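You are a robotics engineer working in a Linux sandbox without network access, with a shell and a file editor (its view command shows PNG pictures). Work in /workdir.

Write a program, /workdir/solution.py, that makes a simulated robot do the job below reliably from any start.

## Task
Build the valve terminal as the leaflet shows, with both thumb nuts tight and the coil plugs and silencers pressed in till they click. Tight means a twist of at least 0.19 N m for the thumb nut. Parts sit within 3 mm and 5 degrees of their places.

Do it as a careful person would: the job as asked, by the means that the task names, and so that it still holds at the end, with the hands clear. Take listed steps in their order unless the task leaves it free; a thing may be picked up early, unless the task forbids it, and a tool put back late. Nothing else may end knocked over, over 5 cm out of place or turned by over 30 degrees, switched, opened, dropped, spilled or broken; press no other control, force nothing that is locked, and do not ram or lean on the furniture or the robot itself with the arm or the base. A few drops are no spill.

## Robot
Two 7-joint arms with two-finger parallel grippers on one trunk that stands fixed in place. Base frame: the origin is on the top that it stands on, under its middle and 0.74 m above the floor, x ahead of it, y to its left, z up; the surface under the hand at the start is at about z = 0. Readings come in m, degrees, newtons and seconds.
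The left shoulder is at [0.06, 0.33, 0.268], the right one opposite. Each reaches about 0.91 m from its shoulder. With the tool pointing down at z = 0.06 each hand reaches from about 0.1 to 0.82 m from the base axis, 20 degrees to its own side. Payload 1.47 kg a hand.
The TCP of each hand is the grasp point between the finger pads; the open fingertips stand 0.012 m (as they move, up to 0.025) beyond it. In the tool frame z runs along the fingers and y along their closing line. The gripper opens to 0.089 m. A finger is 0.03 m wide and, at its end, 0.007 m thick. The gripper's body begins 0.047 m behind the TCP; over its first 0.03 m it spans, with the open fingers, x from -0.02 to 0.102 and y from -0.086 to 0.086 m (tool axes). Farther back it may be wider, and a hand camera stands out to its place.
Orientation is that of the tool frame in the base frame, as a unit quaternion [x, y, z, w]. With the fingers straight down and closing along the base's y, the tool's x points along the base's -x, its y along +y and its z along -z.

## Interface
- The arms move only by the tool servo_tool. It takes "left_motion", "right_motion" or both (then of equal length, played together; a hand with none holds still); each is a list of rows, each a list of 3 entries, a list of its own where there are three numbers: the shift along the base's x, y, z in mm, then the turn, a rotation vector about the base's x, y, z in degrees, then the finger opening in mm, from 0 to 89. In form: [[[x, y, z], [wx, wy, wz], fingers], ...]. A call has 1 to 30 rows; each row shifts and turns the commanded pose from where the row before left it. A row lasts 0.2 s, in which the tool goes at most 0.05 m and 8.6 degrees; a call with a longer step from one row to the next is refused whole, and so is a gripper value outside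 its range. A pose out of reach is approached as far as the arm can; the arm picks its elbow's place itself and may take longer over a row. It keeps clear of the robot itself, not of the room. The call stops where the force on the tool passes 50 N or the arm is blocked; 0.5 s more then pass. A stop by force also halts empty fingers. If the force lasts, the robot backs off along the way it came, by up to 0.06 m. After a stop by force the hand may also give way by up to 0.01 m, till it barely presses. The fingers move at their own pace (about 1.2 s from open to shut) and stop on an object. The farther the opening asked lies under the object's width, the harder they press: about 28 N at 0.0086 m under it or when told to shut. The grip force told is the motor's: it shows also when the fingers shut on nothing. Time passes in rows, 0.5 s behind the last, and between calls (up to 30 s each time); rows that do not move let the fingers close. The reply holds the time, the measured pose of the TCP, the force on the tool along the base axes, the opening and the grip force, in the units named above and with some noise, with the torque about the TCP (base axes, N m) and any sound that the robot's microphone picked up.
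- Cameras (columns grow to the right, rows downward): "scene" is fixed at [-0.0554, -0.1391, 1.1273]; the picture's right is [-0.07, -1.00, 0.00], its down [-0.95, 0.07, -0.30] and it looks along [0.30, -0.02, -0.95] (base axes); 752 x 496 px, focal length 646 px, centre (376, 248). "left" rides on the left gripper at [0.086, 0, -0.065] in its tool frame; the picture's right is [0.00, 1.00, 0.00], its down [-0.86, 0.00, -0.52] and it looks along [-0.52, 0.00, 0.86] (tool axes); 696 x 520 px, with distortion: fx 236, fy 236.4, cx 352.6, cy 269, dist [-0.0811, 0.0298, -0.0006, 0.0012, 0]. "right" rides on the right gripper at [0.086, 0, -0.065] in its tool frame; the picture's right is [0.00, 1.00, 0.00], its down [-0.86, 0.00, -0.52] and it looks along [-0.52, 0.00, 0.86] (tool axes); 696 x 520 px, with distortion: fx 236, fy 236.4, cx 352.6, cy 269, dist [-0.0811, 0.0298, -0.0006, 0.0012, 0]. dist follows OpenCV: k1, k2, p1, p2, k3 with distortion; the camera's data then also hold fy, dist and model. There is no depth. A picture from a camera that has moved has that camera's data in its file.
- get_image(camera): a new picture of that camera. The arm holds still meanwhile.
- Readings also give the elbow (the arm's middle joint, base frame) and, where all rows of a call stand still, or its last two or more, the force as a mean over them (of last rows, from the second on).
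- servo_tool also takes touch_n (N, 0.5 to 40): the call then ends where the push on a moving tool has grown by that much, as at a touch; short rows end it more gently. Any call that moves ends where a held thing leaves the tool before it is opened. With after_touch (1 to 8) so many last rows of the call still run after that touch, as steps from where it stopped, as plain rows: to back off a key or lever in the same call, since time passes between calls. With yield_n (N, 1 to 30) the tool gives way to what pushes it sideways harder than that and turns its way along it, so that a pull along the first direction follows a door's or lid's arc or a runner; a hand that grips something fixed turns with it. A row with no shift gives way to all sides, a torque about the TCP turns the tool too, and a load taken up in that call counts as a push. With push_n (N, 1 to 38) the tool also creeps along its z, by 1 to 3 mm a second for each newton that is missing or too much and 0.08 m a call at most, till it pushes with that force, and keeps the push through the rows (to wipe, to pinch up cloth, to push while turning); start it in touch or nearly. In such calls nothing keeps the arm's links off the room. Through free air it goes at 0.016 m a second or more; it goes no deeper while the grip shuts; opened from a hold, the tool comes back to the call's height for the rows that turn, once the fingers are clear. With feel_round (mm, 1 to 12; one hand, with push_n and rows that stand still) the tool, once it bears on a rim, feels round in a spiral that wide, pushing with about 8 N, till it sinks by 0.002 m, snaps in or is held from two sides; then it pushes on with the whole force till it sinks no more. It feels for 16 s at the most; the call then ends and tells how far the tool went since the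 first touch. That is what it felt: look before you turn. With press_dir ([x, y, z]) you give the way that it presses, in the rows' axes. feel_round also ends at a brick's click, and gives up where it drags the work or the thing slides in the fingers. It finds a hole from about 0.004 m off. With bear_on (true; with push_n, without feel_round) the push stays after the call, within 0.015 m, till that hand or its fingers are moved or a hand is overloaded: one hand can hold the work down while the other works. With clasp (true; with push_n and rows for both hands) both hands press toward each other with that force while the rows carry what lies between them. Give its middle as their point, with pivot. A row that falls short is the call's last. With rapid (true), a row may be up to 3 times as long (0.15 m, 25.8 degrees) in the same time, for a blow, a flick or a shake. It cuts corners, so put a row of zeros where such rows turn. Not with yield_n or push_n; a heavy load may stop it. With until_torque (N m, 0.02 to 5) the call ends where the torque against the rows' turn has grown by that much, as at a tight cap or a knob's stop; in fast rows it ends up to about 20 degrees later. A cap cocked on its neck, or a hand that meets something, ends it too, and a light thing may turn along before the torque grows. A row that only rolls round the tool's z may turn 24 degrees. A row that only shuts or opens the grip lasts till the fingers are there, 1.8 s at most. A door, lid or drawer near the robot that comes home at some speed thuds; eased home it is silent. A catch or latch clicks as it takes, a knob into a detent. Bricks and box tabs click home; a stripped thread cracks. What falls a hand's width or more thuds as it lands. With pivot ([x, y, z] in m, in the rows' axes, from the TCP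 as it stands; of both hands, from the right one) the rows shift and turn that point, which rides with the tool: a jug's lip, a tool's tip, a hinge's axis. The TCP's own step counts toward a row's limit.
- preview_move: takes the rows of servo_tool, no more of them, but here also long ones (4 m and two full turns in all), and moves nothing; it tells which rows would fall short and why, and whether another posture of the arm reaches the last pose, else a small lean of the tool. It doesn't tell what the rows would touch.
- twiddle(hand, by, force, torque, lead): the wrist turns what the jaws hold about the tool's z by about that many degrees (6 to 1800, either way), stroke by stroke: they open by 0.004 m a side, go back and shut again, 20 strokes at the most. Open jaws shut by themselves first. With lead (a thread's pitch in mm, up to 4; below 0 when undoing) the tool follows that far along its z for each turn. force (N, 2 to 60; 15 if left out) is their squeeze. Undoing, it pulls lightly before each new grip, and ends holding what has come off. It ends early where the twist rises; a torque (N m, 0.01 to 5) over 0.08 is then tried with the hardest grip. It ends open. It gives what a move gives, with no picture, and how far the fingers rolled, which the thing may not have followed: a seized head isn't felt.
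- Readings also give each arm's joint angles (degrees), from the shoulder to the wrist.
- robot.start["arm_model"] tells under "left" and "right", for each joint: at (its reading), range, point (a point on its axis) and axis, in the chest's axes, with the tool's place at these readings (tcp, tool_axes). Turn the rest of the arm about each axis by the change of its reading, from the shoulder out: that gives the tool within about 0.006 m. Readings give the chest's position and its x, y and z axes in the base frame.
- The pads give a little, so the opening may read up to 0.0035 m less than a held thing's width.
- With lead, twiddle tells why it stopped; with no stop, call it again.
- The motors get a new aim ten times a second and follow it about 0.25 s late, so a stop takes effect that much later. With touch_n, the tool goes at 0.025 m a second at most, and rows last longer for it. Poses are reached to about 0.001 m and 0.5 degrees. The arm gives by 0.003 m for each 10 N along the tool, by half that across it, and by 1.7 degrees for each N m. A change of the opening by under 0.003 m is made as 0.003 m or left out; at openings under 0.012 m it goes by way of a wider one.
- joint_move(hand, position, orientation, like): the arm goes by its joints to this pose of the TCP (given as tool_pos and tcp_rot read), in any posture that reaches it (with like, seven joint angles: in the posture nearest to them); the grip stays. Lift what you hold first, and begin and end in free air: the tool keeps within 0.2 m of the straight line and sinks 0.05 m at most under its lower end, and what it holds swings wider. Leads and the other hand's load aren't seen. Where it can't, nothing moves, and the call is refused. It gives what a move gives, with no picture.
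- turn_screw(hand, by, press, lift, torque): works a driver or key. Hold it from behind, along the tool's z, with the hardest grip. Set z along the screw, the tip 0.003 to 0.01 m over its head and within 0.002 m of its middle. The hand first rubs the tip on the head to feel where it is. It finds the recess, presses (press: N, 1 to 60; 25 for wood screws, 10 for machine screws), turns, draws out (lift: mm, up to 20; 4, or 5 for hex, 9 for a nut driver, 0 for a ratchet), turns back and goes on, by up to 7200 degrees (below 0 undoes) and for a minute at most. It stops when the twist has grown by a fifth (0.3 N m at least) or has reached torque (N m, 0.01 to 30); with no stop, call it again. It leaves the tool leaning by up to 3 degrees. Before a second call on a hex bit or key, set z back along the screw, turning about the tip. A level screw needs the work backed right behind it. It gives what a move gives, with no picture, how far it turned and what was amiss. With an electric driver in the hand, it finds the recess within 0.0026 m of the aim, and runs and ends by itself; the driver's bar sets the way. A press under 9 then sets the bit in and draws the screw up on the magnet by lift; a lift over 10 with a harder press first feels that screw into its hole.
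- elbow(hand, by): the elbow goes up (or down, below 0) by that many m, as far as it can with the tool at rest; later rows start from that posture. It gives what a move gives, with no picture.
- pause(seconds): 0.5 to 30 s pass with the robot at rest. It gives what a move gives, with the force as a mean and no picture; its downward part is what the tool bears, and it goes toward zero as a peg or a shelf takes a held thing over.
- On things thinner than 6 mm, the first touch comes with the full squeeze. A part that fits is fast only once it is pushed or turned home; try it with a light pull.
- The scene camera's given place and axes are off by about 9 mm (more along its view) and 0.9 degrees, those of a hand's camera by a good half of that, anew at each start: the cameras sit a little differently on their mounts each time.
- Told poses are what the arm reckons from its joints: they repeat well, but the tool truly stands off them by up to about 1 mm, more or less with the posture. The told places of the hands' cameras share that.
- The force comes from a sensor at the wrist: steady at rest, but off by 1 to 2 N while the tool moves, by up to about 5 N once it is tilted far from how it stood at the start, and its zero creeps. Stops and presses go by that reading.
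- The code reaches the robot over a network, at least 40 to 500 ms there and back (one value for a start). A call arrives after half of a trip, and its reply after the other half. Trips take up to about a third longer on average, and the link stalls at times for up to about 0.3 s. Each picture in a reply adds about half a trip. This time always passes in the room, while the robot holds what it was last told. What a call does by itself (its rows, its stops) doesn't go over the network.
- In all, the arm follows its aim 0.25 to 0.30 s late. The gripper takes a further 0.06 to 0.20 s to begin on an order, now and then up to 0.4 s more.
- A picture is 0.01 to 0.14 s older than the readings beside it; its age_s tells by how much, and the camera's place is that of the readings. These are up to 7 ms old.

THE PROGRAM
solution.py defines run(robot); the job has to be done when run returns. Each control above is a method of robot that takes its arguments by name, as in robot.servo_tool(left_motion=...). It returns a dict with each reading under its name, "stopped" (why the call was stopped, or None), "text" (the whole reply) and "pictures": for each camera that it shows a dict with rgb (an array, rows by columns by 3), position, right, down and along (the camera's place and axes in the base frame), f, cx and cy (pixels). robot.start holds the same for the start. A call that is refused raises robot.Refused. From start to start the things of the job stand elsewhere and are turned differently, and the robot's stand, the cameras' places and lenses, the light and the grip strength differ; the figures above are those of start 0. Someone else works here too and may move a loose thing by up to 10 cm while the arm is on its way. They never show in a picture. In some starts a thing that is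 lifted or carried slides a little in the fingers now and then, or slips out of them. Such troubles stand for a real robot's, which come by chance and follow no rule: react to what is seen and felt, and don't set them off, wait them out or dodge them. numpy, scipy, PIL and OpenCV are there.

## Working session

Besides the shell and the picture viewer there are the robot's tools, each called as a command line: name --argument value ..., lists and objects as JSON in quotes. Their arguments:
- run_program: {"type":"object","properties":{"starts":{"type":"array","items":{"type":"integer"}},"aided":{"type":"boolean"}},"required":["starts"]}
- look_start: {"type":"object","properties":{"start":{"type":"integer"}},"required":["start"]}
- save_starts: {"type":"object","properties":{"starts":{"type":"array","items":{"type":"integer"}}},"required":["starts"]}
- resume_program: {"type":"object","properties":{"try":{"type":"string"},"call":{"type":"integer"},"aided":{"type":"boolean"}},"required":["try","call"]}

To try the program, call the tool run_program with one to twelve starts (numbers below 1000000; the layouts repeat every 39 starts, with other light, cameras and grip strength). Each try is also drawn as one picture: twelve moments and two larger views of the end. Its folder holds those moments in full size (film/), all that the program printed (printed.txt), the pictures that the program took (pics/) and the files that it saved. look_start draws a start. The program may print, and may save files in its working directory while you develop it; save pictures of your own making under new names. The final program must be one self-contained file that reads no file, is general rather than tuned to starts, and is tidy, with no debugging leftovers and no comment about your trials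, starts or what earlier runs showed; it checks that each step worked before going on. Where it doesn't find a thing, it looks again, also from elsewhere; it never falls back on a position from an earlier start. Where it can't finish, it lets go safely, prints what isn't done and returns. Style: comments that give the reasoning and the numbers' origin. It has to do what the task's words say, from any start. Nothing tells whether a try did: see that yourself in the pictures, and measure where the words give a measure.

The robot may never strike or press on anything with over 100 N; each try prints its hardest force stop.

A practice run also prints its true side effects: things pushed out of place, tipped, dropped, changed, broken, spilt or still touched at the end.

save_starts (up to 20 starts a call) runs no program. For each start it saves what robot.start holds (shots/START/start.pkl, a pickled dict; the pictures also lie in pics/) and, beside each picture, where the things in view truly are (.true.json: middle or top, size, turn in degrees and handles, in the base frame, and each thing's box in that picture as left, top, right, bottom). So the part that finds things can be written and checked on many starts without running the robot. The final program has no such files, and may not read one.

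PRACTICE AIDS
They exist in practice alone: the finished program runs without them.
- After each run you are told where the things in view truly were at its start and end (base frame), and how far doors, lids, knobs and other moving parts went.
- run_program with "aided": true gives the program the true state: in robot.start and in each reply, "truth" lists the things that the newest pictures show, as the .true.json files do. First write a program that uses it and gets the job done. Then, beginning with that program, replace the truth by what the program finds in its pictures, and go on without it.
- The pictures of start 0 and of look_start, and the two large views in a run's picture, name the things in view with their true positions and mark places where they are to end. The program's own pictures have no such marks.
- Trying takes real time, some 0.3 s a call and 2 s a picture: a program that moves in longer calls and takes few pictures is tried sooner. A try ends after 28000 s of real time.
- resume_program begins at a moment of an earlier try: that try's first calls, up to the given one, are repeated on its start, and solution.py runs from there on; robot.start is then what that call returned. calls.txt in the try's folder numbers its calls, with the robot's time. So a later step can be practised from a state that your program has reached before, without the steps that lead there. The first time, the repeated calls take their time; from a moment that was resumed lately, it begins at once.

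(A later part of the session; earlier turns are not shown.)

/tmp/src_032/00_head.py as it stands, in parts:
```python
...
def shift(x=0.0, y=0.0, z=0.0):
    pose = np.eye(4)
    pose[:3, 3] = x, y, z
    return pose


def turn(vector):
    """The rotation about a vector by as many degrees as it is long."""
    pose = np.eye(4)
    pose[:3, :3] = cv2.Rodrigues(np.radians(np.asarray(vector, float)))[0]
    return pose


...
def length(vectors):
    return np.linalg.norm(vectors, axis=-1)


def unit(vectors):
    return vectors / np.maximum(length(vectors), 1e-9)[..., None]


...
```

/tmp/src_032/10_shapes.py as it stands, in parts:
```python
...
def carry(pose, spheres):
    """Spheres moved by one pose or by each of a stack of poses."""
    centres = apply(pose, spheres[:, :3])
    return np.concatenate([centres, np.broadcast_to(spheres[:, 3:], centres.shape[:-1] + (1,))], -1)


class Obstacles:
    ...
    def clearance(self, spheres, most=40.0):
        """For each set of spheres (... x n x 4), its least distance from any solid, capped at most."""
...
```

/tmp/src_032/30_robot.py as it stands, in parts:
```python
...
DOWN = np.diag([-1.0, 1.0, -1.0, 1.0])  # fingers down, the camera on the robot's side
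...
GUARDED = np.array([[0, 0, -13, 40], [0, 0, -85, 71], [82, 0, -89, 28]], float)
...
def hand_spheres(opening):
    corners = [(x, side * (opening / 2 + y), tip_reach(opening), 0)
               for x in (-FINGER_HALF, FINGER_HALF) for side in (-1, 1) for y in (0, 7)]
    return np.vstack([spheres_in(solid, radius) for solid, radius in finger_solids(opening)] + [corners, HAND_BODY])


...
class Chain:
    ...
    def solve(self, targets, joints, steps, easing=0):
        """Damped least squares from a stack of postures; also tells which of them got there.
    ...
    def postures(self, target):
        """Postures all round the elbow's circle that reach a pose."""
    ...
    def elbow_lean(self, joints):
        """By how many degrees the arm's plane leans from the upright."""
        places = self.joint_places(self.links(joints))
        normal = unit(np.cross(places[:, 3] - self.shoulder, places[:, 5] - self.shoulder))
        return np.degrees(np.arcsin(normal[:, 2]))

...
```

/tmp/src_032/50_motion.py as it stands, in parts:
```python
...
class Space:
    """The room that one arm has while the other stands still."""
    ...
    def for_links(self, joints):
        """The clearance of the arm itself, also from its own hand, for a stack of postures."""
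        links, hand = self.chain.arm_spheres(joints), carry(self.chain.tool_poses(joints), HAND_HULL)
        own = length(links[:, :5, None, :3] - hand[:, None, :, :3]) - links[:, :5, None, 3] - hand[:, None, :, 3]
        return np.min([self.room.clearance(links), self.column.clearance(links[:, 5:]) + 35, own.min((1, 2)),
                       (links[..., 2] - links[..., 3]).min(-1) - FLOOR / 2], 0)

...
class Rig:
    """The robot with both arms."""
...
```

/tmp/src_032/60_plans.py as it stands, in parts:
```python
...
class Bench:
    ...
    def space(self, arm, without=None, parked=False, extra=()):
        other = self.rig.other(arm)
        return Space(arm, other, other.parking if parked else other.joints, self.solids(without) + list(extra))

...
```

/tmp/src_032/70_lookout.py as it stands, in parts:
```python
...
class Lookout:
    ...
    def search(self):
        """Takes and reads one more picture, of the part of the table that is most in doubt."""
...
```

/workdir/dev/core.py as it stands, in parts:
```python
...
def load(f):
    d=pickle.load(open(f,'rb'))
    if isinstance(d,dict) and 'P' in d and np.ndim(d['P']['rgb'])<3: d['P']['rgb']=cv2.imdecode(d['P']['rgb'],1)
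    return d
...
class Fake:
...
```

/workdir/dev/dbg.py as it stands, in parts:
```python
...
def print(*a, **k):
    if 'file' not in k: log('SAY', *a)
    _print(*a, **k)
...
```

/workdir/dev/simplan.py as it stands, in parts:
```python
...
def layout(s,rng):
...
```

run_program --starts '[66,105,144,183,222,261]' --aided true

```text
start 66: the program ran to its end; ended at 60 s after 163 calls; force stops 0; side effects: none; picture: runs/034_start66/film.png
truly, at the start (base frame, m): solenoid valve middle [0.212, 0.434, 0.03], turned -41.0 degrees; solenoid valve middle [0.237, 0.51, 0.03], turned -172.0 degrees; solenoid valve middle [0.334, 0.627, 0.03], turned 133.0 degrees; blanking block middle [0.346, 0.479, 0.015], turned 142.0 degrees; clamp bar middle [0.177, 0.192, 0.005], turned -94.0 degrees; thumb nut middle [0.077, -0.046, 0.009], turned -39.0 degrees; thumb nut middle [0.161, -0.186, 0.009], turned 58.0 degrees; silencer middle [0.069, 0.207, 0.008], turned 164.0 degrees; silencer middle [0.277, -0.069, 0.008], turned 145.0 degrees; coil plug middle [0.317, -0.231, 0.009], turned 141.0 degrees; coil plug middle [0.125, -0.071, 0.009], turned 97.0 degrees; coil plug middle [0.385, -0.287, 0.009], turned -32.0 degrees; coil plug middle [0.158, 0.01, 0.009], turned 69.0 degrees; leaflet middle [0.42, 0.185, 0.133], turned -95.0 degrees; silencer holder middle [0.345, -0.12, 0.009], turned -90.0 degrees
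truly, at the end (base frame, m): solenoid valve middle [0.212, 0.434, 0.03], turned -41.0 degrees; solenoid valve middle [0.237, 0.51, 0.03], turned -172.0 degrees; solenoid valve middle [0.334, 0.627, 0.03], turned 133.0 degrees; blanking block middle [0.346, 0.479, 0.015], turned 142.0 degrees; clamp bar middle [0.177, 0.192, 0.005], turned -94.0 degrees; thumb nut middle [0.077, -0.046, 0.009], turned -39.0 degrees; thumb nut middle [0.161, -0.186, 0.009], turned 58.0 degrees; silencer middle [0.069, 0.207, 0.008], turned 164.0 degrees; silencer middle [0.277, -0.069, 0.008], turned 145.0 degrees; coil plug middle [0.317, -0.231, 0.009], turned 141.0 degrees; coil plug middle [0.125, -0.071, 0.009], turned 97.0 degrees; coil plug middle [0.385, -0.287, 0.009], turned -32.0 degrees; coil plug middle [0.158, 0.01, 0.009], turned 69.0 degrees; leaflet middle [0.42, 0.185, 0.133], turned -95.0 degrees; sensor carton middle [0.195, -0.8, 0.009], turned -6.0 degrees; silencer holder middle [0.345, -0.12, 0.009], turned -90.0 degrees
probes 142 see log

start 105: the program ran to its end; ended at 58 s after 133 calls; force stops 0; side effects: none; picture: runs/034_start105/film.png
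truly, at the start (base frame, m): solenoid valve middle [0.212, 0.434, 0.03], turned -41.0 degrees; solenoid valve middle [0.011, 0.412, 0.03], turned 71.0 degrees; solenoid valve middle [0.237, 0.51, 0.03], turned -172.0 degrees; solenoid valve middle [0.334, 0.627, 0.03], turned 133.0 degrees; blanking block middle [0.346, 0.479, 0.015], turned 142.0 degrees; clamp bar middle [0.177, 0.192, 0.005], turned -94.0 degrees; thumb nut middle [0.077, -0.046, 0.009], turned -39.0 degrees; thumb nut middle [0.161, -0.186, 0.009], turned 58.0 degrees; silencer middle [0.069, 0.207, 0.008], turned 164.0 degrees; silencer middle [0.277, -0.069, 0.008], turned 145.0 degrees; coil plug middle [0.317, -0.231, 0.009], turned 141.0 degrees; coil plug middle [0.125, -0.071, 0.009], turned 97.0 degrees; coil plug middle [0.385, -0.287, 0.009], turned -32.0 degrees; coil plug middle [0.158, 0.01, 0.009], turned 69.0 degrees; leaflet middle [0.42, 0.185, 0.133], turned -95.0 degrees; silencer holder middle [0.345, -0.12, 0.009], turned -90.0 degrees
truly, at the end (base frame, m): solenoid valve middle [0.212, 0.434, 0.03], turned -41.0 degrees; solenoid valve middle [0.011, 0.412, 0.03], turned 71.0 degrees; solenoid valve middle [0.237, 0.51, 0.03], turned -172.0 degrees; solenoid valve middle [0.334, 0.627, 0.03], turned 133.0 degrees; blanking block middle [0.346, 0.479, 0.015], turned 142.0 degrees; clamp bar middle [0.177, 0.192, 0.005], turned -94.0 degrees; thumb nut middle [0.077, -0.046, 0.009], turned -39.0 degrees; thumb nut middle [0.161, -0.186, 0.009], turned 58.0 degrees; silencer middle [0.069, 0.207, 0.008], turned 164.0 degrees; silencer middle [0.277, -0.069, 0.008], turned 145.0 degrees; coil plug middle [0.125, -0.071, 0.009], turned 97.0 degrees; coil plug middle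 [0.385, -0.287, 0.009], turned -32.0 degrees; coil plug middle [0.158, 0.01, 0.009], turned 69.0 degrees; leaflet middle [0.42, 0.185, 0.133], turned -95.0 degrees; silencer holder middle [0.345, -0.12, 0.009], turned -90.0 degrees
probes 122 see log

start 144: the program ran to its end; ended at 36 s after 162 calls; force stops 0; side effects: none; picture: runs/034_start144/film.png
truly, at the start (base frame, m): solenoid valve middle [0.212, 0.434, 0.03], turned -41.0 degrees; solenoid valve middle [0.011, 0.412, 0.03], turned 71.0 degrees; solenoid valve middle [0.237, 0.51, 0.03], turned -172.0 degrees; solenoid valve middle [0.334, 0.627, 0.03], turned 133.0 degrees; blanking block middle [0.346, 0.479, 0.015], turned 142.0 degrees; clamp bar middle [0.177, 0.192, 0.005], turned -94.0 degrees; thumb nut middle [0.077, -0.046, 0.009], turned -39.0 degrees; thumb nut middle [0.161, -0.186, 0.009], turned 58.0 degrees; silencer middle [0.069, 0.207, 0.008], turned 164.0 degrees; silencer middle [0.277, -0.069, 0.008], turned 145.0 degrees; coil plug middle [0.317, -0.231, 0.009], turned 141.0 degrees; coil plug middle [0.125, -0.071, 0.009], turned 97.0 degrees; coil plug middle [0.385, -0.287, 0.009], turned -32.0 degrees; coil plug middle [0.158, 0.01, 0.009], turned 69.0 degrees; silencer holder middle [0.345, -0.12, 0.009], turned -90.0 degrees; leaflet middle [0.42, 0.185, 0.133], turned -95.0 degrees
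truly, at the end (base frame, m): solenoid valve middle [0.212, 0.434, 0.03], turned -41.0 degrees; solenoid valve middle [0.011, 0.412, 0.03], turned 71.0 degrees; solenoid valve middle [0.237, 0.51, 0.03], turned -172.0 degrees; solenoid valve middle [0.334, 0.627, 0.03], turned 133.0 degrees; blanking block middle [0.346, 0.479, 0.015], turned 142.0 degrees; clamp bar middle [0.177, 0.192, 0.005], turned -94.0 degrees; thumb nut middle [0.077, -0.046, 0.009], turned -39.0 degrees; thumb nut middle [0.161, -0.186, 0.009], turned 58.0 degrees; silencer middle [0.069, 0.207, 0.008], turned 164.0 degrees; silencer middle [0.277, -0.069, 0.008], turned 145.0 degrees; coil plug middle [0.317, -0.231, 0.009], turned 141.0 degrees; coil plug middle [0.125, -0.071, 0.009], turned 97.0 degrees; coil plug middle [0.385, -0.287, 0.009], turned -32.0 degrees; coil plug middle [0.158, 0.01, 0.009], turned 69.0 degrees; leaflet middle [0.42, 0.185, 0.133], turned -95.0 degrees; silencer holder middle [0.345, -0.12, 0.009], turned -90.0 degrees
probes 150 see log

start 183: the program ran to its end; ended at 50 s after 133 calls; force stops 0; side effects: none; picture: runs/034_start183/film.png
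truly, at the start (base frame, m): solenoid valve middle [0.212, 0.434, 0.03], turned -41.0 degrees; solenoid valve middle [0.011, 0.412, 0.03], turned 71.0 degrees; solenoid valve middle [0.237, 0.51, 0.03], turned -172.0 degrees; solenoid valve middle [0.334, 0.627, 0.03], turned 133.0 degrees; blanking block middle [0.346, 0.479, 0.015], turned 142.0 degrees; clamp bar middle [0.177, 0.192, 0.005], turned -94.0 degrees; thumb nut middle [0.077, -0.046, 0.009], turned -39.0 degrees; thumb nut middle [0.161, -0.186, 0.009], turned 58.0 degrees; silencer middle [0.277, -0.069, 0.008], turned 145.0 degrees; coil plug middle [0.317, -0.231, 0.009], turned 141.0 degrees; coil plug middle [0.125, -0.071, 0.009], turned 97.0 degrees; coil plug middle [0.385, -0.287, 0.009], turned -32.0 degrees; coil plug middle [0.158, 0.01, 0.009], turned 69.0 degrees; leaflet middle [0.42, 0.185, 0.133], turned -95.0 degrees; silencer holder middle [0.345, -0.12, 0.009], turned -90.0 degrees
truly, at the end (base frame, m): solenoid valve middle [0.212, 0.434, 0.03], turned -41.0 degrees; solenoid valve middle [0.011, 0.412, 0.03], turned 71.0 degrees; solenoid valve middle [0.237, 0.51, 0.03], turned -172.0 degrees; solenoid valve middle [0.334, 0.627, 0.03], turned 133.0 degrees; blanking block middle [0.346, 0.479, 0.015], turned 142.0 degrees; clamp bar middle [0.177, 0.192, 0.005], turned -94.0 degrees; thumb nut middle [0.077, -0.046, 0.009], turned -39.0 degrees; silencer middle [0.069, 0.207, 0.008], turned 164.0 degrees; silencer middle [0.277, -0.069, 0.008], turned 145.0 degrees; coil plug middle [0.317, -0.231, 0.009], turned 141.0 degrees; coil plug middle [0.125, -0.071, 0.009], turned 97.0 degrees; coil plug middle [0.385, -0.287, 0.009], turned -32.0 degrees; coil plug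 middle [0.158, 0.01, 0.009], turned 69.0 degrees; leaflet middle [0.42, 0.185, 0.133], turned -95.0 degrees; silencer holder middle [0.345, -0.12, 0.009], turned -90.0 degrees
probes 122 see log

start 222: the program ran to its end; ended at 29 s after 154 calls; force stops 0; side effects: none; picture: runs/034_start222/film.png
truly, at the start (base frame, m): solenoid valve middle [0.212, 0.434, 0.03], turned -41.0 degrees; solenoid valve middle [0.011, 0.412, 0.03], turned 71.0 degrees; solenoid valve middle [0.237, 0.51, 0.03], turned -172.0 degrees; solenoid valve middle [0.334, 0.627, 0.03], turned 133.0 degrees; blanking block middle [0.346, 0.479, 0.015], turned 142.0 degrees; clamp bar middle [0.177, 0.192, 0.005], turned -94.0 degrees; thumb nut middle [0.077, -0.046, 0.009], turned -39.0 degrees; thumb nut middle [0.161, -0.186, 0.009], turned 58.0 degrees; silencer middle [0.069, 0.207, 0.008], turned 164.0 degrees; silencer middle [0.277, -0.069, 0.008], turned 145.0 degrees; coil plug middle [0.317, -0.231, 0.009], turned 141.0 degrees; coil plug middle [0.125, -0.071, 0.009], turned 97.0 degrees; coil plug middle [0.385, -0.287, 0.009], turned -32.0 degrees; coil plug middle [0.158, 0.01, 0.009], turned 69.0 degrees; silencer holder middle [0.345, -0.12, 0.009], turned -90.0 degrees; leaflet middle [0.42, 0.185, 0.133], turned -95.0 degrees
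truly, at the end (base frame, m): solenoid valve middle [0.212, 0.434, 0.03], turned -41.0 degrees; solenoid valve middle [0.011, 0.412, 0.03], turned 71.0 degrees; solenoid valve middle [0.237, 0.51, 0.03], turned -172.0 degrees; solenoid valve middle [0.334, 0.627, 0.03], turned 133.0 degrees; blanking block middle [0.346, 0.479, 0.015], turned 142.0 degrees; clamp bar middle [0.177, 0.192, 0.005], turned -94.0 degrees; thumb nut middle [0.077, -0.046, 0.009], turned -39.0 degrees; thumb nut middle [0.161, -0.186, 0.009], turned 58.0 degrees; silencer middle [0.069, 0.207, 0.008], turned 164.0 degrees; silencer middle [0.277, -0.069, 0.008], turned 145.0 degrees; coil plug middle [0.317, -0.231, 0.009], turned 141.0 degrees; coil plug middle [0.125, -0.071, 0.009], turned 97.0 degrees; coil plug middle [0.385, -0.287, 0.009], turned -32.0 degrees; coil plug middle [0.158, 0.01, 0.009], turned 69.0 degrees; leaflet middle [0.42, 0.185, 0.133], turned -95.0 degrees; silencer holder middle [0.345, -0.12, 0.009], turned -90.0 degrees
probes 143 see log

start 261: the program ran to its end; ended at 48 s after 158 calls; force stops 0; side effects: none; picture: runs/034_start261/film.png
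truly, at the start (base frame, m): solenoid valve middle [0.212, 0.434, 0.03], turned -41.0 degrees; solenoid valve middle [0.011, 0.412, 0.03], turned 71.0 degrees; solenoid valve middle [0.237, 0.51, 0.03], turned -172.0 degrees; solenoid valve middle [0.334, 0.627, 0.03], turned 133.0 degrees; blanking block middle [0.346, 0.479, 0.015], turned 142.0 degrees; clamp bar middle [0.177, 0.192, 0.005], turned -94.0 degrees; thumb nut middle [0.077, -0.046, 0.009], turned -39.0 degrees; silencer middle [0.277, -0.069, 0.008], turned 145.0 degrees; coil plug middle [0.317, -0.231, 0.009], turned 141.0 degrees; coil plug middle [0.125, -0.071, 0.009], turned 97.0 degrees; coil plug middle [0.385, -0.287, 0.009], turned -32.0 degrees; coil plug middle [0.158, 0.01, 0.009], turned 69.0 degrees; silencer holder middle [0.345, -0.12, 0.009], turned -90.0 degrees; leaflet middle [0.42, 0.185, 0.133], turned -95.0 degrees
truly, at the end (base frame, m): solenoid valve middle [0.212, 0.434, 0.03], turned -41.0 degrees; solenoid valve middle [0.011, 0.412, 0.03], turned 71.0 degrees; solenoid valve middle [0.237, 0.51, 0.03], turned -172.0 degrees; solenoid valve middle [0.334, 0.627, 0.03], turned 133.0 degrees; blanking block middle [0.346, 0.479, 0.015], turned 142.0 degrees; clamp bar middle [0.177, 0.192, 0.005], turned -94.0 degrees; thumb nut middle [0.077, -0.046, 0.009], turned -39.0 degrees; silencer middle [0.277, -0.069, 0.008], turned 145.0 degrees; coil plug middle [0.317, -0.231, 0.009], turned 141.0 degrees; coil plug middle [0.125, -0.071, 0.009], turned 97.0 degrees; coil plug middle [0.385, -0.287, 0.009], turned -32.0 degrees; coil plug middle [0.158, 0.01, 0.009], turned 69.0 degrees; leaflet middle [0.42, 0.185, 0.133], turned -95.0 degrees; sensor carton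 middle [0.195, -0.8, 0.009], turned -6.0 degrees; silencer holder middle [0.345, -0.12, 0.009], turned -90.0 degrees
probes 141 see log
```

```bash
cd /workdir; for d in runs/034_*; do echo $d; sed -n '/^  #.*touch_n/,$p' $d/log.txt | sed -E 's/F \[[^]]*\] //; s/T \[[^]]*\] //' | grep -v "^TW t:" | cut -c1-330; done; cat runs/034_*/log.txt | grep -E "^-?[0-9]+ [0-9]+ [0-9]+ " | sed -E 's/.*\(row [0-9]+: ([^;]*);.*/\1/' | cut -c1-60 | sort | uniq -c | sort -rn | head
```

```text
runs/034_start105
  #10 57s servo r {'touch_n': 8} [238.2 272.8 137.8] w 30.0 q [  36   52   59   80  -44   74 -147] dR   {'right hand out of reach, approached as far as the arm can': 'row 14 (row 14: the arm would meet the other arm; short by 0.006 m and 0.0 degrees)'} 
  #11 58s servo r {'touch_n': 8} [238.2 272.6 137.9] w 30.0 q [  35   52   59   80  -44   74 -147] dR   {'right hand out of reach, approached as far as the arm can': 'row 1 (row 1: the arm would meet the other arm; short by 0.005 m and 0.0 degrees)'} 
GO right 64.17477482889424 out of reach out of reach
SAY probes 122 see log
runs/034_start144
  #11 36s servo r {'touch_n': 8} [238.1 275.2 137.5] w 29.7 q [ 73  36   0  81   0  63 163] dR   {'right hand out of reach, approached as far as the arm can': 'row 14 (row 14: the arm would meet the other arm; short by 0.005 m and 0.0 degrees)'} 
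  #12 36s servo r {'touch_n': 8} [238.1 275.4 137.9] w 29.7 q [ 73  36   0  81   0  63 163] dR   {'right hand out of reach, approached as far as the arm can': 'row 1 (row 1: the arm would meet the other arm; short by 0.005 m and 0.0 degrees)'} 
GO right 90.5945255048859 out of reach out of reach
SAY probes 150 see log
runs/034_start183
  #10 49s servo r {'touch_n': 8} [237.9 246.7 139.3] w 29.5 q [ 62  31  14  90  -8  60 -98] dR   {'right hand out of reach, approached as far as the arm can': 'row 9 (row 9: the arm would meet the other arm; short by 0.006 m and 0.0 degrees)'} 
  #11 50s servo r {'touch_n': 8} [237.9 246.6 139.4] w 29.5 q [ 62  31  14  90  -8  60 -98] dR   {'right hand out of reach, approached as far as the arm can': 'row 1 (row 1: the arm would meet the other arm; short by 0.005 m and 0.0 degrees)'} 
GO right 355.40176552893183 out of reach out of reach
SAY probes 122 see log
runs/034_start222
  #10 28s servo r {'touch_n': 8} [238.2 254.9 139.1] w 29.6 q [ 63  32  13  88  -8  60 -16] dR   {'right hand out of reach, approached as far as the arm can': 'row 11 (row 11: the arm would meet the other arm; short by 0.006 m and 0.0 degrees)'} 
  #11 29s servo r {'touch_n': 8} [238.1 254.9 139.2] w 29.6 q [ 63  32  13  88  -8  60 -16] dR   {'right hand out of reach, approached as far as the arm can': 'row 1 (row 1: the arm would meet the other arm; short by 0.006 m and 0.0 degrees)'} 
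GO right 273.8915248782002 out of reach out of reach
SAY probes 143 see log
runs/034_start261
  #15 44s servo l {'touch_n': 8} [237.7 291.8 137. ] w 29.6 q [ 11 -64   1 177   1  67 -59] dR    
  #16 46s servo l {'touch_n': 8} [238.  292.  111.9] w 29.6 q [ 11 -62   1 180   1  61 -59] dR    
GO left 109.14181702430167 None None
  #17 48s twidd l {'by': 400, 'force': 15} [238.  292.  111.9] w 0.0 q [ 11 -62   1 180   1  61 -59] dR  the jaws are shut, and hold nothing {'fingers rolled': 0.0, 'strokes': 0} 
SAY probes 141 see log
runs/034_start66
  #19 55s servo l {'touch_n': 8} [237.5 292.2 137.4] w 30.0 q [ 10 -64   3 176   2  68 142] dR    
  #20 57s servo l {'touch_n': 8} [238.3 292.1 112.4] w 30.0 q [ 10 -61   3 180   3  61 142] dR    
GO left 312.3040917699656 None None
  #21 60s twidd l {'by': 400, 'force': 15} [238.2 292.1 112.5] w 0.0 q [ 10 -61   3 180   3  61 142] dR  the jaws are shut, and hold nothing {'fingers rolled': 0.0, 'strokes': 0} 
SAY probes 142 see log
    371 the arm would meet the other arm
    287 joint 7 at its end (1 is at the shoulder)
    128 the arm would meet the robot's body
     24 the arm is stretched
     10 joint 2, 7 at its end (1 is at the shoulder)
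```

```bash
cd /workdir && export OMP_NUM_THREADS=1 && cat > dev/t77.py <<'EOF'
from simplan import *
rng=np.random.default_rng(0)
rig,b=layout(27,rng); b.things=[]
a=rig.arms[0]; sp=b.space(a,parked=True)
for z in (150,98):
    T=shift(238,292,z)@turn(180*Z)@DOWN
    q=a.chain.postures(T); 
    seeds=np.array([[12+s,-62,-s*k,176,s*k,65,0] for s in range(-80,81,10) for k in (1,-1,0.5,-0.5)],float); q2,ok=a.chain.solve(T,seeds,30); q=np.vstack([q,q2[ok]])
    seen=set()
    for x,l,le in sorted(zip(q,sp.for_links(q),a.chain.elbow_lean(q)),key=lambda v:v[2]):
        if round(le/6) in seen or x[5]<0: continue
        seen.add(round(le/6)); print(z,x.round().astype(int),'room %.0f lean %.0f'%(l,le))
EOF
python dev/t77.py
cat > dev/t78.py <<'EOF'
from core import *
import re
rig=Rig(Fake(load('runs/034_start66/start.pkl'))); L,R=rig.arms; S=L.chain.shoulder
out=[]
for d in sorted(glob.glob('runs/034_*')):
    for p in pickle.load(open(d+'/probes.pkl','rb')):
        m=re.search(r"\(row (\d+): ([^;]*); short by ([\d.]+) m and ([\d.]+)",p['text'])
        if not m or int(m[1])<3 or 'meet' not in m[2] or float(m[3])>0.012: continue
        T=shift(*(p['step']*(int(m[1])-1)-unit(p['step'])*1000*float(m[3])))@p['T0']
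        sp=Space(R,L,p['other'],[])
        out.append((m[2][-9:],T[2,3],round(-T[2,2],2),length((T[:3,3]-S)[:2]),sp.room.clearance(carry(T,hand_spheres(30)),100),sp.guards.clearance(carry(T,GUARDED),100),np.degrees(np.arctan2(*(T[:3,3]-S)[1::-1]))))
for k,g in itertools.groupby(sorted(out,key=lambda o:(o[0],o[2],round(o[1]))),key=lambda o:(o[0],o[2],round(o[1]))):
    g=np.array([o[3:] for o in g]); print(k,len(g),'rho',np.percentile(g[:,0],[0,50,100]).round(),'room',np.percentile(g[:,1],[0,50,100]).round(),'guard',np.percentile(g[:,2],[0,50,100]).round())
EOF
python dev/t78.py
```

```text
150 [-119   85  136  171  -44   91   54] room 40 lean -44
150 [-128   78  142  172  -38   84   47] room 40 lean -37
150 [-134   74  146  173  -33   80   42] room 40 lean -32
150 [ 39 -70 -28 173 -27  76  36] room 40 lean -26
150 [ 34 -68 -22 174 -22  74  31] room 40 lean -21
150 [ 27 -66 -16 174 -15  72  25] room 40 lean -14
150 [-160   65  171  174   -9   71   19] room 40 lean -8
150 [ 15 -65  -3 175  -3  70  15] room 40 lean -3
150 [  9 -65   4 175   4  70   9] room 40 lean 3
150 [  3 -65  10 174  10  71   4] room 40 lean 9
150 [ -4 -67  16 174  16  72  -2] room 40 lean 15
150 [-11 -69  23 174  23  74  -8] room 40 lean 22
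150 [-17 -71  29 173  28  77 -13] room 40 lean 27
150 [-24 -75  36 172  35  82 -20] room 40 lean 34
150 [-30 -80  40 172  39  86 -25] room 28 lean 39
98 [-122   85  122  177  -57   87   55] room 13 lean -57
98 [-124   83  124  177  -56   85   54] room 11 lean -56
98 [-128   78  128  177  -52   79   50] room 7 lean -51
98 [-134   72  133  178  -46   73   45] room 7 lean -44
98 [-138   69  138  179  -42   70   42] room 8 lean -39
98 [-142   66  144  180  -36   66   37] room 12 lean -33
98 [ 32 -63 -30 180 -30  63  32] room 10 lean -26
98 [ 27 -61 -23 181 -23  61  28] room 8 lean -20
98 [ 23 -60 -16 181 -17  59  23] room 5 lean -14
98 [ 18 -59 -10 181 -10  58  19] room 4 lean -9
98 [ 14 -59  -3 182  -3  58  14] room 3 lean -3
98 [ 10 -59   4 182   4  58  10] room 3 lean 3
98 [  5 -60  11 181  11  58   5] room 4 lean 9
98 [  0 -60  18 181  18  59   0] room 6 lean 15
98 [ -4 -62  24 181  25  61  -5] room 8 lean 21
98 [-10 -64  32 180  32  64 -10] room 12 lean 29
98 [-14 -66  37 180  37  66 -14] room 12 lean 33
98 [-19 -69  42 179  42  70 -18] room 8 lean 39
98 [-24 -74  48 178  48  75 -23] room 6 lean 46
98 [-29 -79  53 177  53  80 -27] room 8 lean 51
98 [ 146   85 -123  177   57   87  -31] room 2 lean 57
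("ot's body", np.float64(0.71), 30) 17 rho [ 89. 103. 114.] room [-1. 11. 19.] guard [-8.  3. 14.]
("ot's body", np.float64(0.71), 60) 13 rho [100. 106. 120.] room [ 1.  7. 30.] guard [-1.  3. 16.]
("ot's body", np.float64(0.71), 105) 13 rho [ 92.  98. 108.] room [-43. -14. -14.] guard [-14.  -4.   4.]
("ot's body", np.float64(0.71), 140) 6 rho [ 95.  98. 102.] room [-68. -52. -31.] guard [-8. -4.  0.]
("ot's body", np.float64(0.87), 30) 14 rho [ 90. 107. 127.] room [-20.   0.  17.] guard [-23.  -6.  14.]
("ot's body", np.float64(0.87), 60) 15 rho [ 98. 113. 125.] room [-18.  -5.   0.] guard [-7.  0. 14.]
("ot's body", np.float64(0.87), 105) 6 rho [ 93.  99. 104.] room [-44. -32. -20.] guard [-13.  -6.  -1.]
("ot's body", np.float64(0.87), 140) 1 rho [94. 94. 94.] room [-55. -55. -55.] guard [-10. -10. -10.]
("ot's body", np.float64(1.0), 30) 17 rho [133. 172. 175.] room [-44.  -5.  -1.] guard [-8. -5. -3.]
("ot's body", np.float64(1.0), 60) 3 rho [173. 175. 175.] room [-25. -24. -22.] guard [-4. -3. -3.]
('other arm', np.float64(0.71), 105) 4 rho [106. 135. 150.] room [-43. -26. -14.] guard [ 4. 30. 47.]
('other arm', np.float64(0.71), 140) 8 rho [ 91. 117. 131.] room [-70. -26. -17.] guard [-10.  12.  25.]
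('other arm', np.float64(0.71), 180) 17 rho [ 92. 116. 170.] room [-56. -26.   0.] guard [-8. 15. 63.]
('other arm', np.float64(0.87), 60) 3 rho [108. 119. 120.] room [-16.  -2.  -1.] guard [-4. -4. -3.]
('other arm', np.float64(0.87), 105) 10 rho [104. 124. 174.] room [-43. -19.  -9.] guard [-8.  9. 57.]
('other arm', np.float64(0.87), 140) 15 rho [ 98. 138. 186.] room [-70. -29.  -8.] guard [-13.  18.  62.]
('other arm', np.float64(0.87), 180) 21 rho [ 98. 136. 196.] room [-71. -32.   0.] guard [-6. 21. 76.]
('other arm', np.float64(1.0), 30) 55 rho [122. 177. 188.] room [-54.   0.  11.] guard [-18.  23.  39.]
('other arm', np.float64(1.0), 60) 56 rho [132. 177. 186.] room [-44.  -4.   4.] guard [-8. 28. 44.]
('other arm', np.float64(1.0), 105) 56 rho [146. 180. 194.] room [-55. -14.   4.] guard [-4. 34. 52.]
('other arm', np.float64(1.0), 140) 53 rho [158. 183. 221.] room [-48. -17.   6.] guard [-9. 40. 56.]
('other arm', np.float64(1.0), 180) 45 rho [172. 184. 226.] room [-59. -16.   4.] guard [ 0. 41. 57.]
```

```bash
cd /workdir; ls; wc src/*.py; ls runs | tail -5; cat src/50_motion.py
```

```text
build.py
dev
lg.sh
log.txt
mont.py
pics
runs
shots
solution.py
src
start0
v
    91    327   2436 src/00_head.py
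   200   1562  11651 src/10_shapes.py
    62    601   3899 src/20_parts.py
   147   1102   8014 src/30_robot.py
   150   1030   7897 src/40_vision.py
   133   1055   8364 src/45_evidence.py
   268   1895  15545 src/50_motion.py
   109   1051   6715 src/55_grasps.py
   231   1766  13637 src/60_plans.py
    85    674   4992 src/65_manifold.py
   158   1260  10223 src/68_reading.py
   265   1760  15494 src/70_lookout.py
   188   1097  10101 src/80_handling.py
   337   2063  17754 src/90_job.py
  2424  17243 136722 total
034_start144
034_start183
034_start222
034_start261
034_start66
# ---------------------------------------------------------------- moving an arm

FLOOR = 70.0  # hands travel above the tallest loose part (59), since parts may have been moved unseen
HOP = np.array([40, 30, 40, 35, 50, 45, 100])  # the longest joint move, joint by joint: a short one needs no detour
STRAIGHT_WRIST = 16.0  # bent less than this, a tool pose hardly tells one posture from another
PARKING = np.array([-80.0, -25, 0, 112, 0, 93, 0])  # folded and swung out to its own side, the hand 400 high
MARGIN = 10.0  # kept from all that is known while travelling
SWEEP = np.array([1, 1, 0.8, 0.8, 0.5, 0.5, 0.25])  # how much room each joint sweeps, against the first
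NO_LOAD = np.zeros((0, 4))  # a load is the spheres of a held part, in the tool's frame
Posture = namedtuple("Posture", "joints cost")


class Space:
    """The room that one arm has while the other stands still."""

    def __init__(self, arm, other, others_joints, solids):
        self.chain = arm.chain
        body = [(np.eye(4), solid) for solid in TRUNK + other.chain.column + other.solids(others_joints)]
        column = [(np.eye(4), solid) for solid in arm.chain.column]
        self.room, self.column, self.body = Obstacles(solids + body), Obstacles(column), Obstacles(body + column)
        self.guards = Obstacles((np.eye(4), each.chain.guard) for each in (arm, other))

    def for_hand(self, tools, spheres, floor=0.0):
        """The clearance of spheres that ride on the tool, for a stack of its poses."""
        placed = carry(tools, spheres)
        height = (placed[..., 2] - placed[..., 3]).min(-1) - floor
        guarded = self.guards.clearance(carry(tools, GUARDED))
        return np.min([self.room.clearance(placed), self.column.clearance(placed), guarded, height], 0)

    def for_links(self, joints):
        """The clearance of the arm itself, also from its own hand, for a stack of postures."""
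        links, hand = self.chain.arm_spheres(joints), carry(self.chain.tool_poses(joints), HAND_HULL)
        own = length(links[:, :5, None, :3] - hand[:, None, :, :3]) - links[:, :5, None, 3] - hand[:, None, :, 3]
        return np.min([self.room.clearance(links), self.column.clearance(links[:, 5:]) + 35, own.min((1, 2)),
                       (links[..., 2] - links[..., 3]).min(-1) - FLOOR / 2], 0)

    def for_travel(self, joints, spheres):
        return np.minimum(self.for_hand(self.chain.tool_poses(joints), spheres, FLOOR - MARGIN), self.for_links(joints))

    def ways_up(self, tool, hand, load, part=()):
        """The nearest poses in free air that straight moves from this one get to: the plumb one, then slanting ones.

        They are open to the loaded hand, and also to the empty one while the part's posed solids stay behind.
        """
        slants = [Z + 0.8 * turn(angle * Z)[:3, 0] for angle in range(0, 360, 45)]
        both, behind = np.vstack([hand, load]), Obstacles(part)
        for way in [Z] + sorted(slants, key=lambda slant: slant @ tool[:3, 2]):
            tools = np.array([shift(*(rise * way)) @ tool for rise in range(0, 130, 5)])
            room = self.for_hand(tools, hand)
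            if way is not Z:
                room = np.minimum(self.for_hand(tools, both), behind.clearance(carry(tools, hand)))
            free = (np.minimum.accumulate(room) > 0.4) & (self.for_hand(tools, both, FLOOR - MARGIN) > MARGIN + 2)
            if free.any():
                yield tools[free.argmax()]

    def route(self, start, goal, spheres, barred, leeway):
        """Postures to pass by straight joint moves, or None: a tree of such moves grows from either end till the two meet.

        The tool strays no farther than the leeway from the box that its two ends span.
        """
        ends = np.array([start, goal])
        tight, places = self.for_travel(ends, spheres) - 1.5, self.chain.tool_poses(ends)[:, :3, 3]

        def near(postures):
            return (np.abs(self.chain.tool_poses(postures)[:, :3, 3] - places.mean(0)) < np.ptp(places, axis=0) / 2 + leeway).all(1)

        def advance(here, there):
            """The posture to which a straight move gets: there itself, or one well short of what is in the way."""
            line = np.linspace(here, there, int(np.abs(there - here).max() / 2.5) + 2)
            margins = (tight + 0.1 * length(line[:, None] - ends)).min(1).clip(None, MARGIN)  # an end may be nearer to something
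            free = (self.for_travel(line, spheres) > margins) & near(line) & (length(line[:, None] - barred) > 12).all(1)
            return there if free.all() else line[max(free.argmin() - 4, 0)]

        def grow(tree, target):
            """Adds a node, which is the way to it from the root, as near to the target as a move from the nearest one gets."""
            way = min(tree, key=lambda way: length((way[-1] - target) * SWEEP))
            tree.append(way + [advance(way[-1], target)])
            return tree[-1][-1]

        outward, homeward = [[start]], [[goal]]
        detours = (posture for postures in self._detours(ends, spheres) for posture in postures[near(postures)])
        turns = itertools.cycle([(outward, homeward), (homeward, outward)])
        for target, (first, second) in zip(itertools.chain([goal], detours), turns):
            reached = grow(first, target)
            if grow(second, reached) is reached:
                break
        else:
            return None
        path = outward[-1] + homeward[-1][-2::-1]
        for _ in range(2):  # corners are cut from the start on, then from the goal back
            stops = [stop for a, b in zip(path, path[1:]) for stop in (a, (a + b) / 2)] + path[-1:]
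            path = stops[:1]
            while len(stops) > 1:
                ahead = next((k for k in range(len(stops) - 1, 1, -1) if advance(stops[0], stops[k]) is stops[k]), 1)
                stops = stops[ahead:]
                path.insert(0, stops[0])
        return path[1:]

    def _detours(self, ends, spheres):
        """Stacks of free postures to head for: over the tool's straight line, then upright ones, then scattered round these."""
        chain, chance = self.chain, np.random.default_rng(0)
        tools, shares, boldness = chain.tool_poses(ends), chance.random((150, 1)), np.linspace(0.1, 1, 150)[:, None]
        between = ends[0] + shares * (ends[1] - ends[0]) + boldness * chance.normal(0, 25, (150, 7))
        targets = chain.tool_poses(between)
        on_line = tools[0, :3, 3] + shares * (tools[1] - tools[0])[:3, 3]
        targets[:, :3, 3] = on_line + 50 * Z + boldness * chance.normal(0, 60, (150, 3))
        upright = [[swing, shoulder, 0, elbow, 0, 180 - shoulder - elbow, roll] for swing in range(-175, 176, 25)
                   for shoulder, elbow in ((-45, 140), (-35, 130), (-35, 105), (-15, 112), (-10, 85), (10, 95))
                   for roll in np.linspace(*ends[:, 6], 3)]
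        plain = np.vstack([chain.solve(raised(tools, height), ends, 12)[0] for height in (50, 110, 200)] + [upright])
        plain = plain[np.argsort(length((plain[:, None] - ends) * SWEEP).sum(1))]
        scattered = np.where(chance.random((900, 1)) < 0.5, chance.choice(ends, 900), chance.choice(plain, 900))
        for postures in chain.solve(targets, between, 6)[0], plain[:60], scattered + chance.normal(0, 30, scattered.shape):
            # With the elbow folded or the shoulder bent further than this, the robot fears for itself.
            postures = postures[(chain.slack(postures) > 3) & (postures[:, 5] > STRAIGHT_WRIST)
                                & (postures[:, 3] < 160) & (np.abs(postures[:, 1]) < 70)]
            yield postures[self.for_travel(postures, spheres) > MARGIN + 8] if len(postures) else postures


class Arm:
    """One arm with its gripper and camera: what it last reported, and its plain moves."""

    def __init__(self, rig, side):
        self.rig, self.side, self.readings = rig, side, {}
        start = rig.robot.start
        self.chain = Chain(start["arm_model"][side], frame(*start["chest axes"], 1000 * np.array(start["chest position"])))
        self.note(start)
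        self.camera = Camera(start["pictures"][side], self.tool)
        self.aim, self.asked = self.tool, WIDEST  # rows go on from what was commanded, not from what was reached
        self.load = NO_LOAD
        self.parking = PARKING

    def note(self, reply):
        """Takes in a reply's readings; a picture's reply has none."""
        self.readings.update(reply)
        self.joints, position, quaternion, self.force, width = (
            np.array(self.readings[f"{self.side}_{name}"], float)
            for name in ("joint angles", "tool_pos", "tcp_rot", "ft_force", "grip_width"))
        self.opening, self.tool = 1000 * float(width), shift(*(1000 * position))
        self.tool[:3, :3] = Rotation.from_quat(quaternion).as_matrix()

    @property
    def parked(self):
        return np.abs(self.joints - self.parking).max() < 15

    def solids(self, joints):
        """Rods round the arm and its hand in a posture, with the 40 mm that the robot keeps between its arms."""
        hand = carry(self.chain.tool_poses(joints[None])[0], HAND_HULL)
        spheres = np.vstack([self.chain.arm_spheres(joints[None])[0], hand]) + (0, 0, 0, 40)
        x, y, z = self.chain.shoulder
        return [rod(x, y, 133, (z - 75, z + 75))] + [rod(x, y, r, (z - 0.8 * r, z + 0.8 * r)) for x, y, z, r in spheres]

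    def choose_parking(self, space):
        """Swings the folded arm, in thought, from where it is towards its parking for as long as the room allows."""
        postures = np.linspace(np.r_[self.joints[0], PARKING[1:]], PARKING, 20)
        room = np.minimum.accumulate(space.for_travel(postures, hand_spheres(WIDEST)).clip(None, 25))
        self.parking = postures[room >= room[0]][-1]

    def view_of(self, reply):
        return View(self.camera, reply["pictures"][self.side], self.opening)

    def look(self):
        return self.view_of(self.rig.call("get_image", camera=self.side))

    def servo(self, goal=None, pace=25.0, rest=0, **options):
        """Moves the tool in a straight line by rows of pace mm, then rests for some rows; tells why it stopped early."""
        goal = self.aim if goal is None else goal
        step = difference(self.aim, goal)
        count = int(np.ceil(max(length(step[:3]) / pace, length(step[3:]) / 6, not rest)))
        rows = [[(step[:3] / count).tolist(), (step[3:] / count).tolist(), self.asked] for _ in range(count)]
        rows += [[[0, 0, 0], [0, 0, 0], self.asked]] * rest
        for first in range(0, len(rows), 30):
            stopped = self.rig.call("servo_tool", **{self.side + "_motion": rows[first:first + 30]}, **options)["stopped"]
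            if stopped:
                break
        miss = difference(self.tool, goal)
        fell_short = length(miss[:3]) > 12 or length(miss[3:]) > 4
        if stopped and "touch_n" in options:  # the commanded pose stays on the rows' line
            self.aim = moved(goal, -step * np.clip(miss[:3] @ step[:3] / max(step[:3] @ step[:3], 1e-9), 0, 1))
        else:
            self.aim = self.tool if stopped or fell_short or "push_n" in options else goal
        return stopped or ("out of reach" if fell_short and "push_n" not in options else None)

    def relax(self, unloaded):
        """Gives way to what pushes on the tool, so that nothing springs when the fingers open."""
        for _ in range(2):  # the arm gives by 0.15 mm a newton across the tool, and by twice that along it
            push, along = self.force - unloaded, self.tool[:3, 2]
            self.servo(shift(*(0.15 * (push + (push @ along) * along))) @ self.aim, rest=2)
        self.aim = self.tool

    def go(self, goal, **options):
        """A straight move on which nothing is to be met."""
        if stopped := self.servo(goal, **options):
            raise Setback(f"the hand did not get through ({stopped.split(';')[0]})")

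    def grip(self, opening):
        self.asked = float(np.clip(opening, 0, WIDEST))
        self.servo()

    def travel(self, joints, space):
        """Goes to a posture by joint moves; a move that the robot refuses is planned round.

        A load stays low and near the straight way if it can, so that it does not fall far should it slip.
        """
        spheres, barred = np.vstack([hand_spheres(self.opening), self.load]), np.zeros((0, 7))
        if carry(self.tool, spheres)[:, 2].min() < FLOOR / 2:  # a joint move may sink on its way
            raise Setback("the hand is not in free air")
        for _ in range(4):
            start, leeways = self.joints, (70, 150, np.inf) if len(self.load) else (np.inf,)
            vias = next(filter(None, (space.route(start, joints, spheres, barred, leeway) for leeway in leeways)), None)
            if not vias:
                raise Setback("no free way for the arm")
            try:
                for via in vias:
                    for hop in np.linspace(start, via, int(np.ceil((np.abs(via - start) / HOP).max())) + 1)[1:]:
                        if not self._jump(hop):
                            raise Setback("the arm was stopped on its way")
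                    start = via
                return
            except self.rig.robot.Refused:
                barred = np.vstack([barred, (hop + self.joints) / 2])
        raise Setback("the robot refuses the way")

    def _jump(self, joints):
        goal = self.chain.tool_poses(joints[None])[0]
        reply = self.rig.call("joint_move", hand=self.side, position=(goal[:3, 3] / 1000).tolist(), like=joints.tolist(),
                              orientation=Rotation.from_matrix(goal[:3, :3]).as_quat().tolist())
        self.aim = self.tool if reply["stopped"] else goal
        return not reply["stopped"]

    def reach(self, targets, space):
        """The easiest posture from which the tool passes through the targets, or None."""
        joints = self.chain.postures(targets[0])
        first, cost = joints, np.zeros(len(joints))
        for target in targets:
            if len(joints):
                joints, arrived = self.chain.solve(target, joints, 8)
                room, spare = space.for_links(joints), self.chain.slack(joints)
                # The servo moves the elbow a little on its own, so postures with room to spare are better.
                cramps = [30 - spare, 35 - room, 30 - joints[:, 5], joints[:, 3] - 165, np.abs(joints[:, 1]) - 70]
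                cost = cost + np.maximum(0, cramps).sum(0) / len(targets)
                good = arrived & (spare > 8) & (room > MARGIN) & (joints[:, 5] > STRAIGHT_WRIST)
                first, joints, cost = first[good], joints[good], cost[good]
        if not len(joints):
            return None
        # The servo favours an upright elbow; a wrist that is rolled far takes a wide swing to get to.
        cost = cost + 0.25 * np.abs(self.chain.elbow_lean(first)) + 0.01 * length(first - self.joints)
        cost = cost + 0.1 * np.maximum(0, np.abs(first[:, [2, 4]]) - 60).sum(1)
        return Posture(first[cost.argmin()], cost.min())


class Rig:
    """The robot with both arms."""

    def __init__(self, robot):
        self.robot = robot
        self.arms = [Arm(self, "left"), Arm(self, "right")]
        self.heard = ""

    def call(self, control, **arguments):
        reply = getattr(self.robot, control)(**arguments)
        for arm in self.arms:
            arm.note(reply)
        self.heard += str(reply.get("heard") or "")
        return reply

    def other(self, arm):
        return self.arms[arm is self.arms[0]]
```

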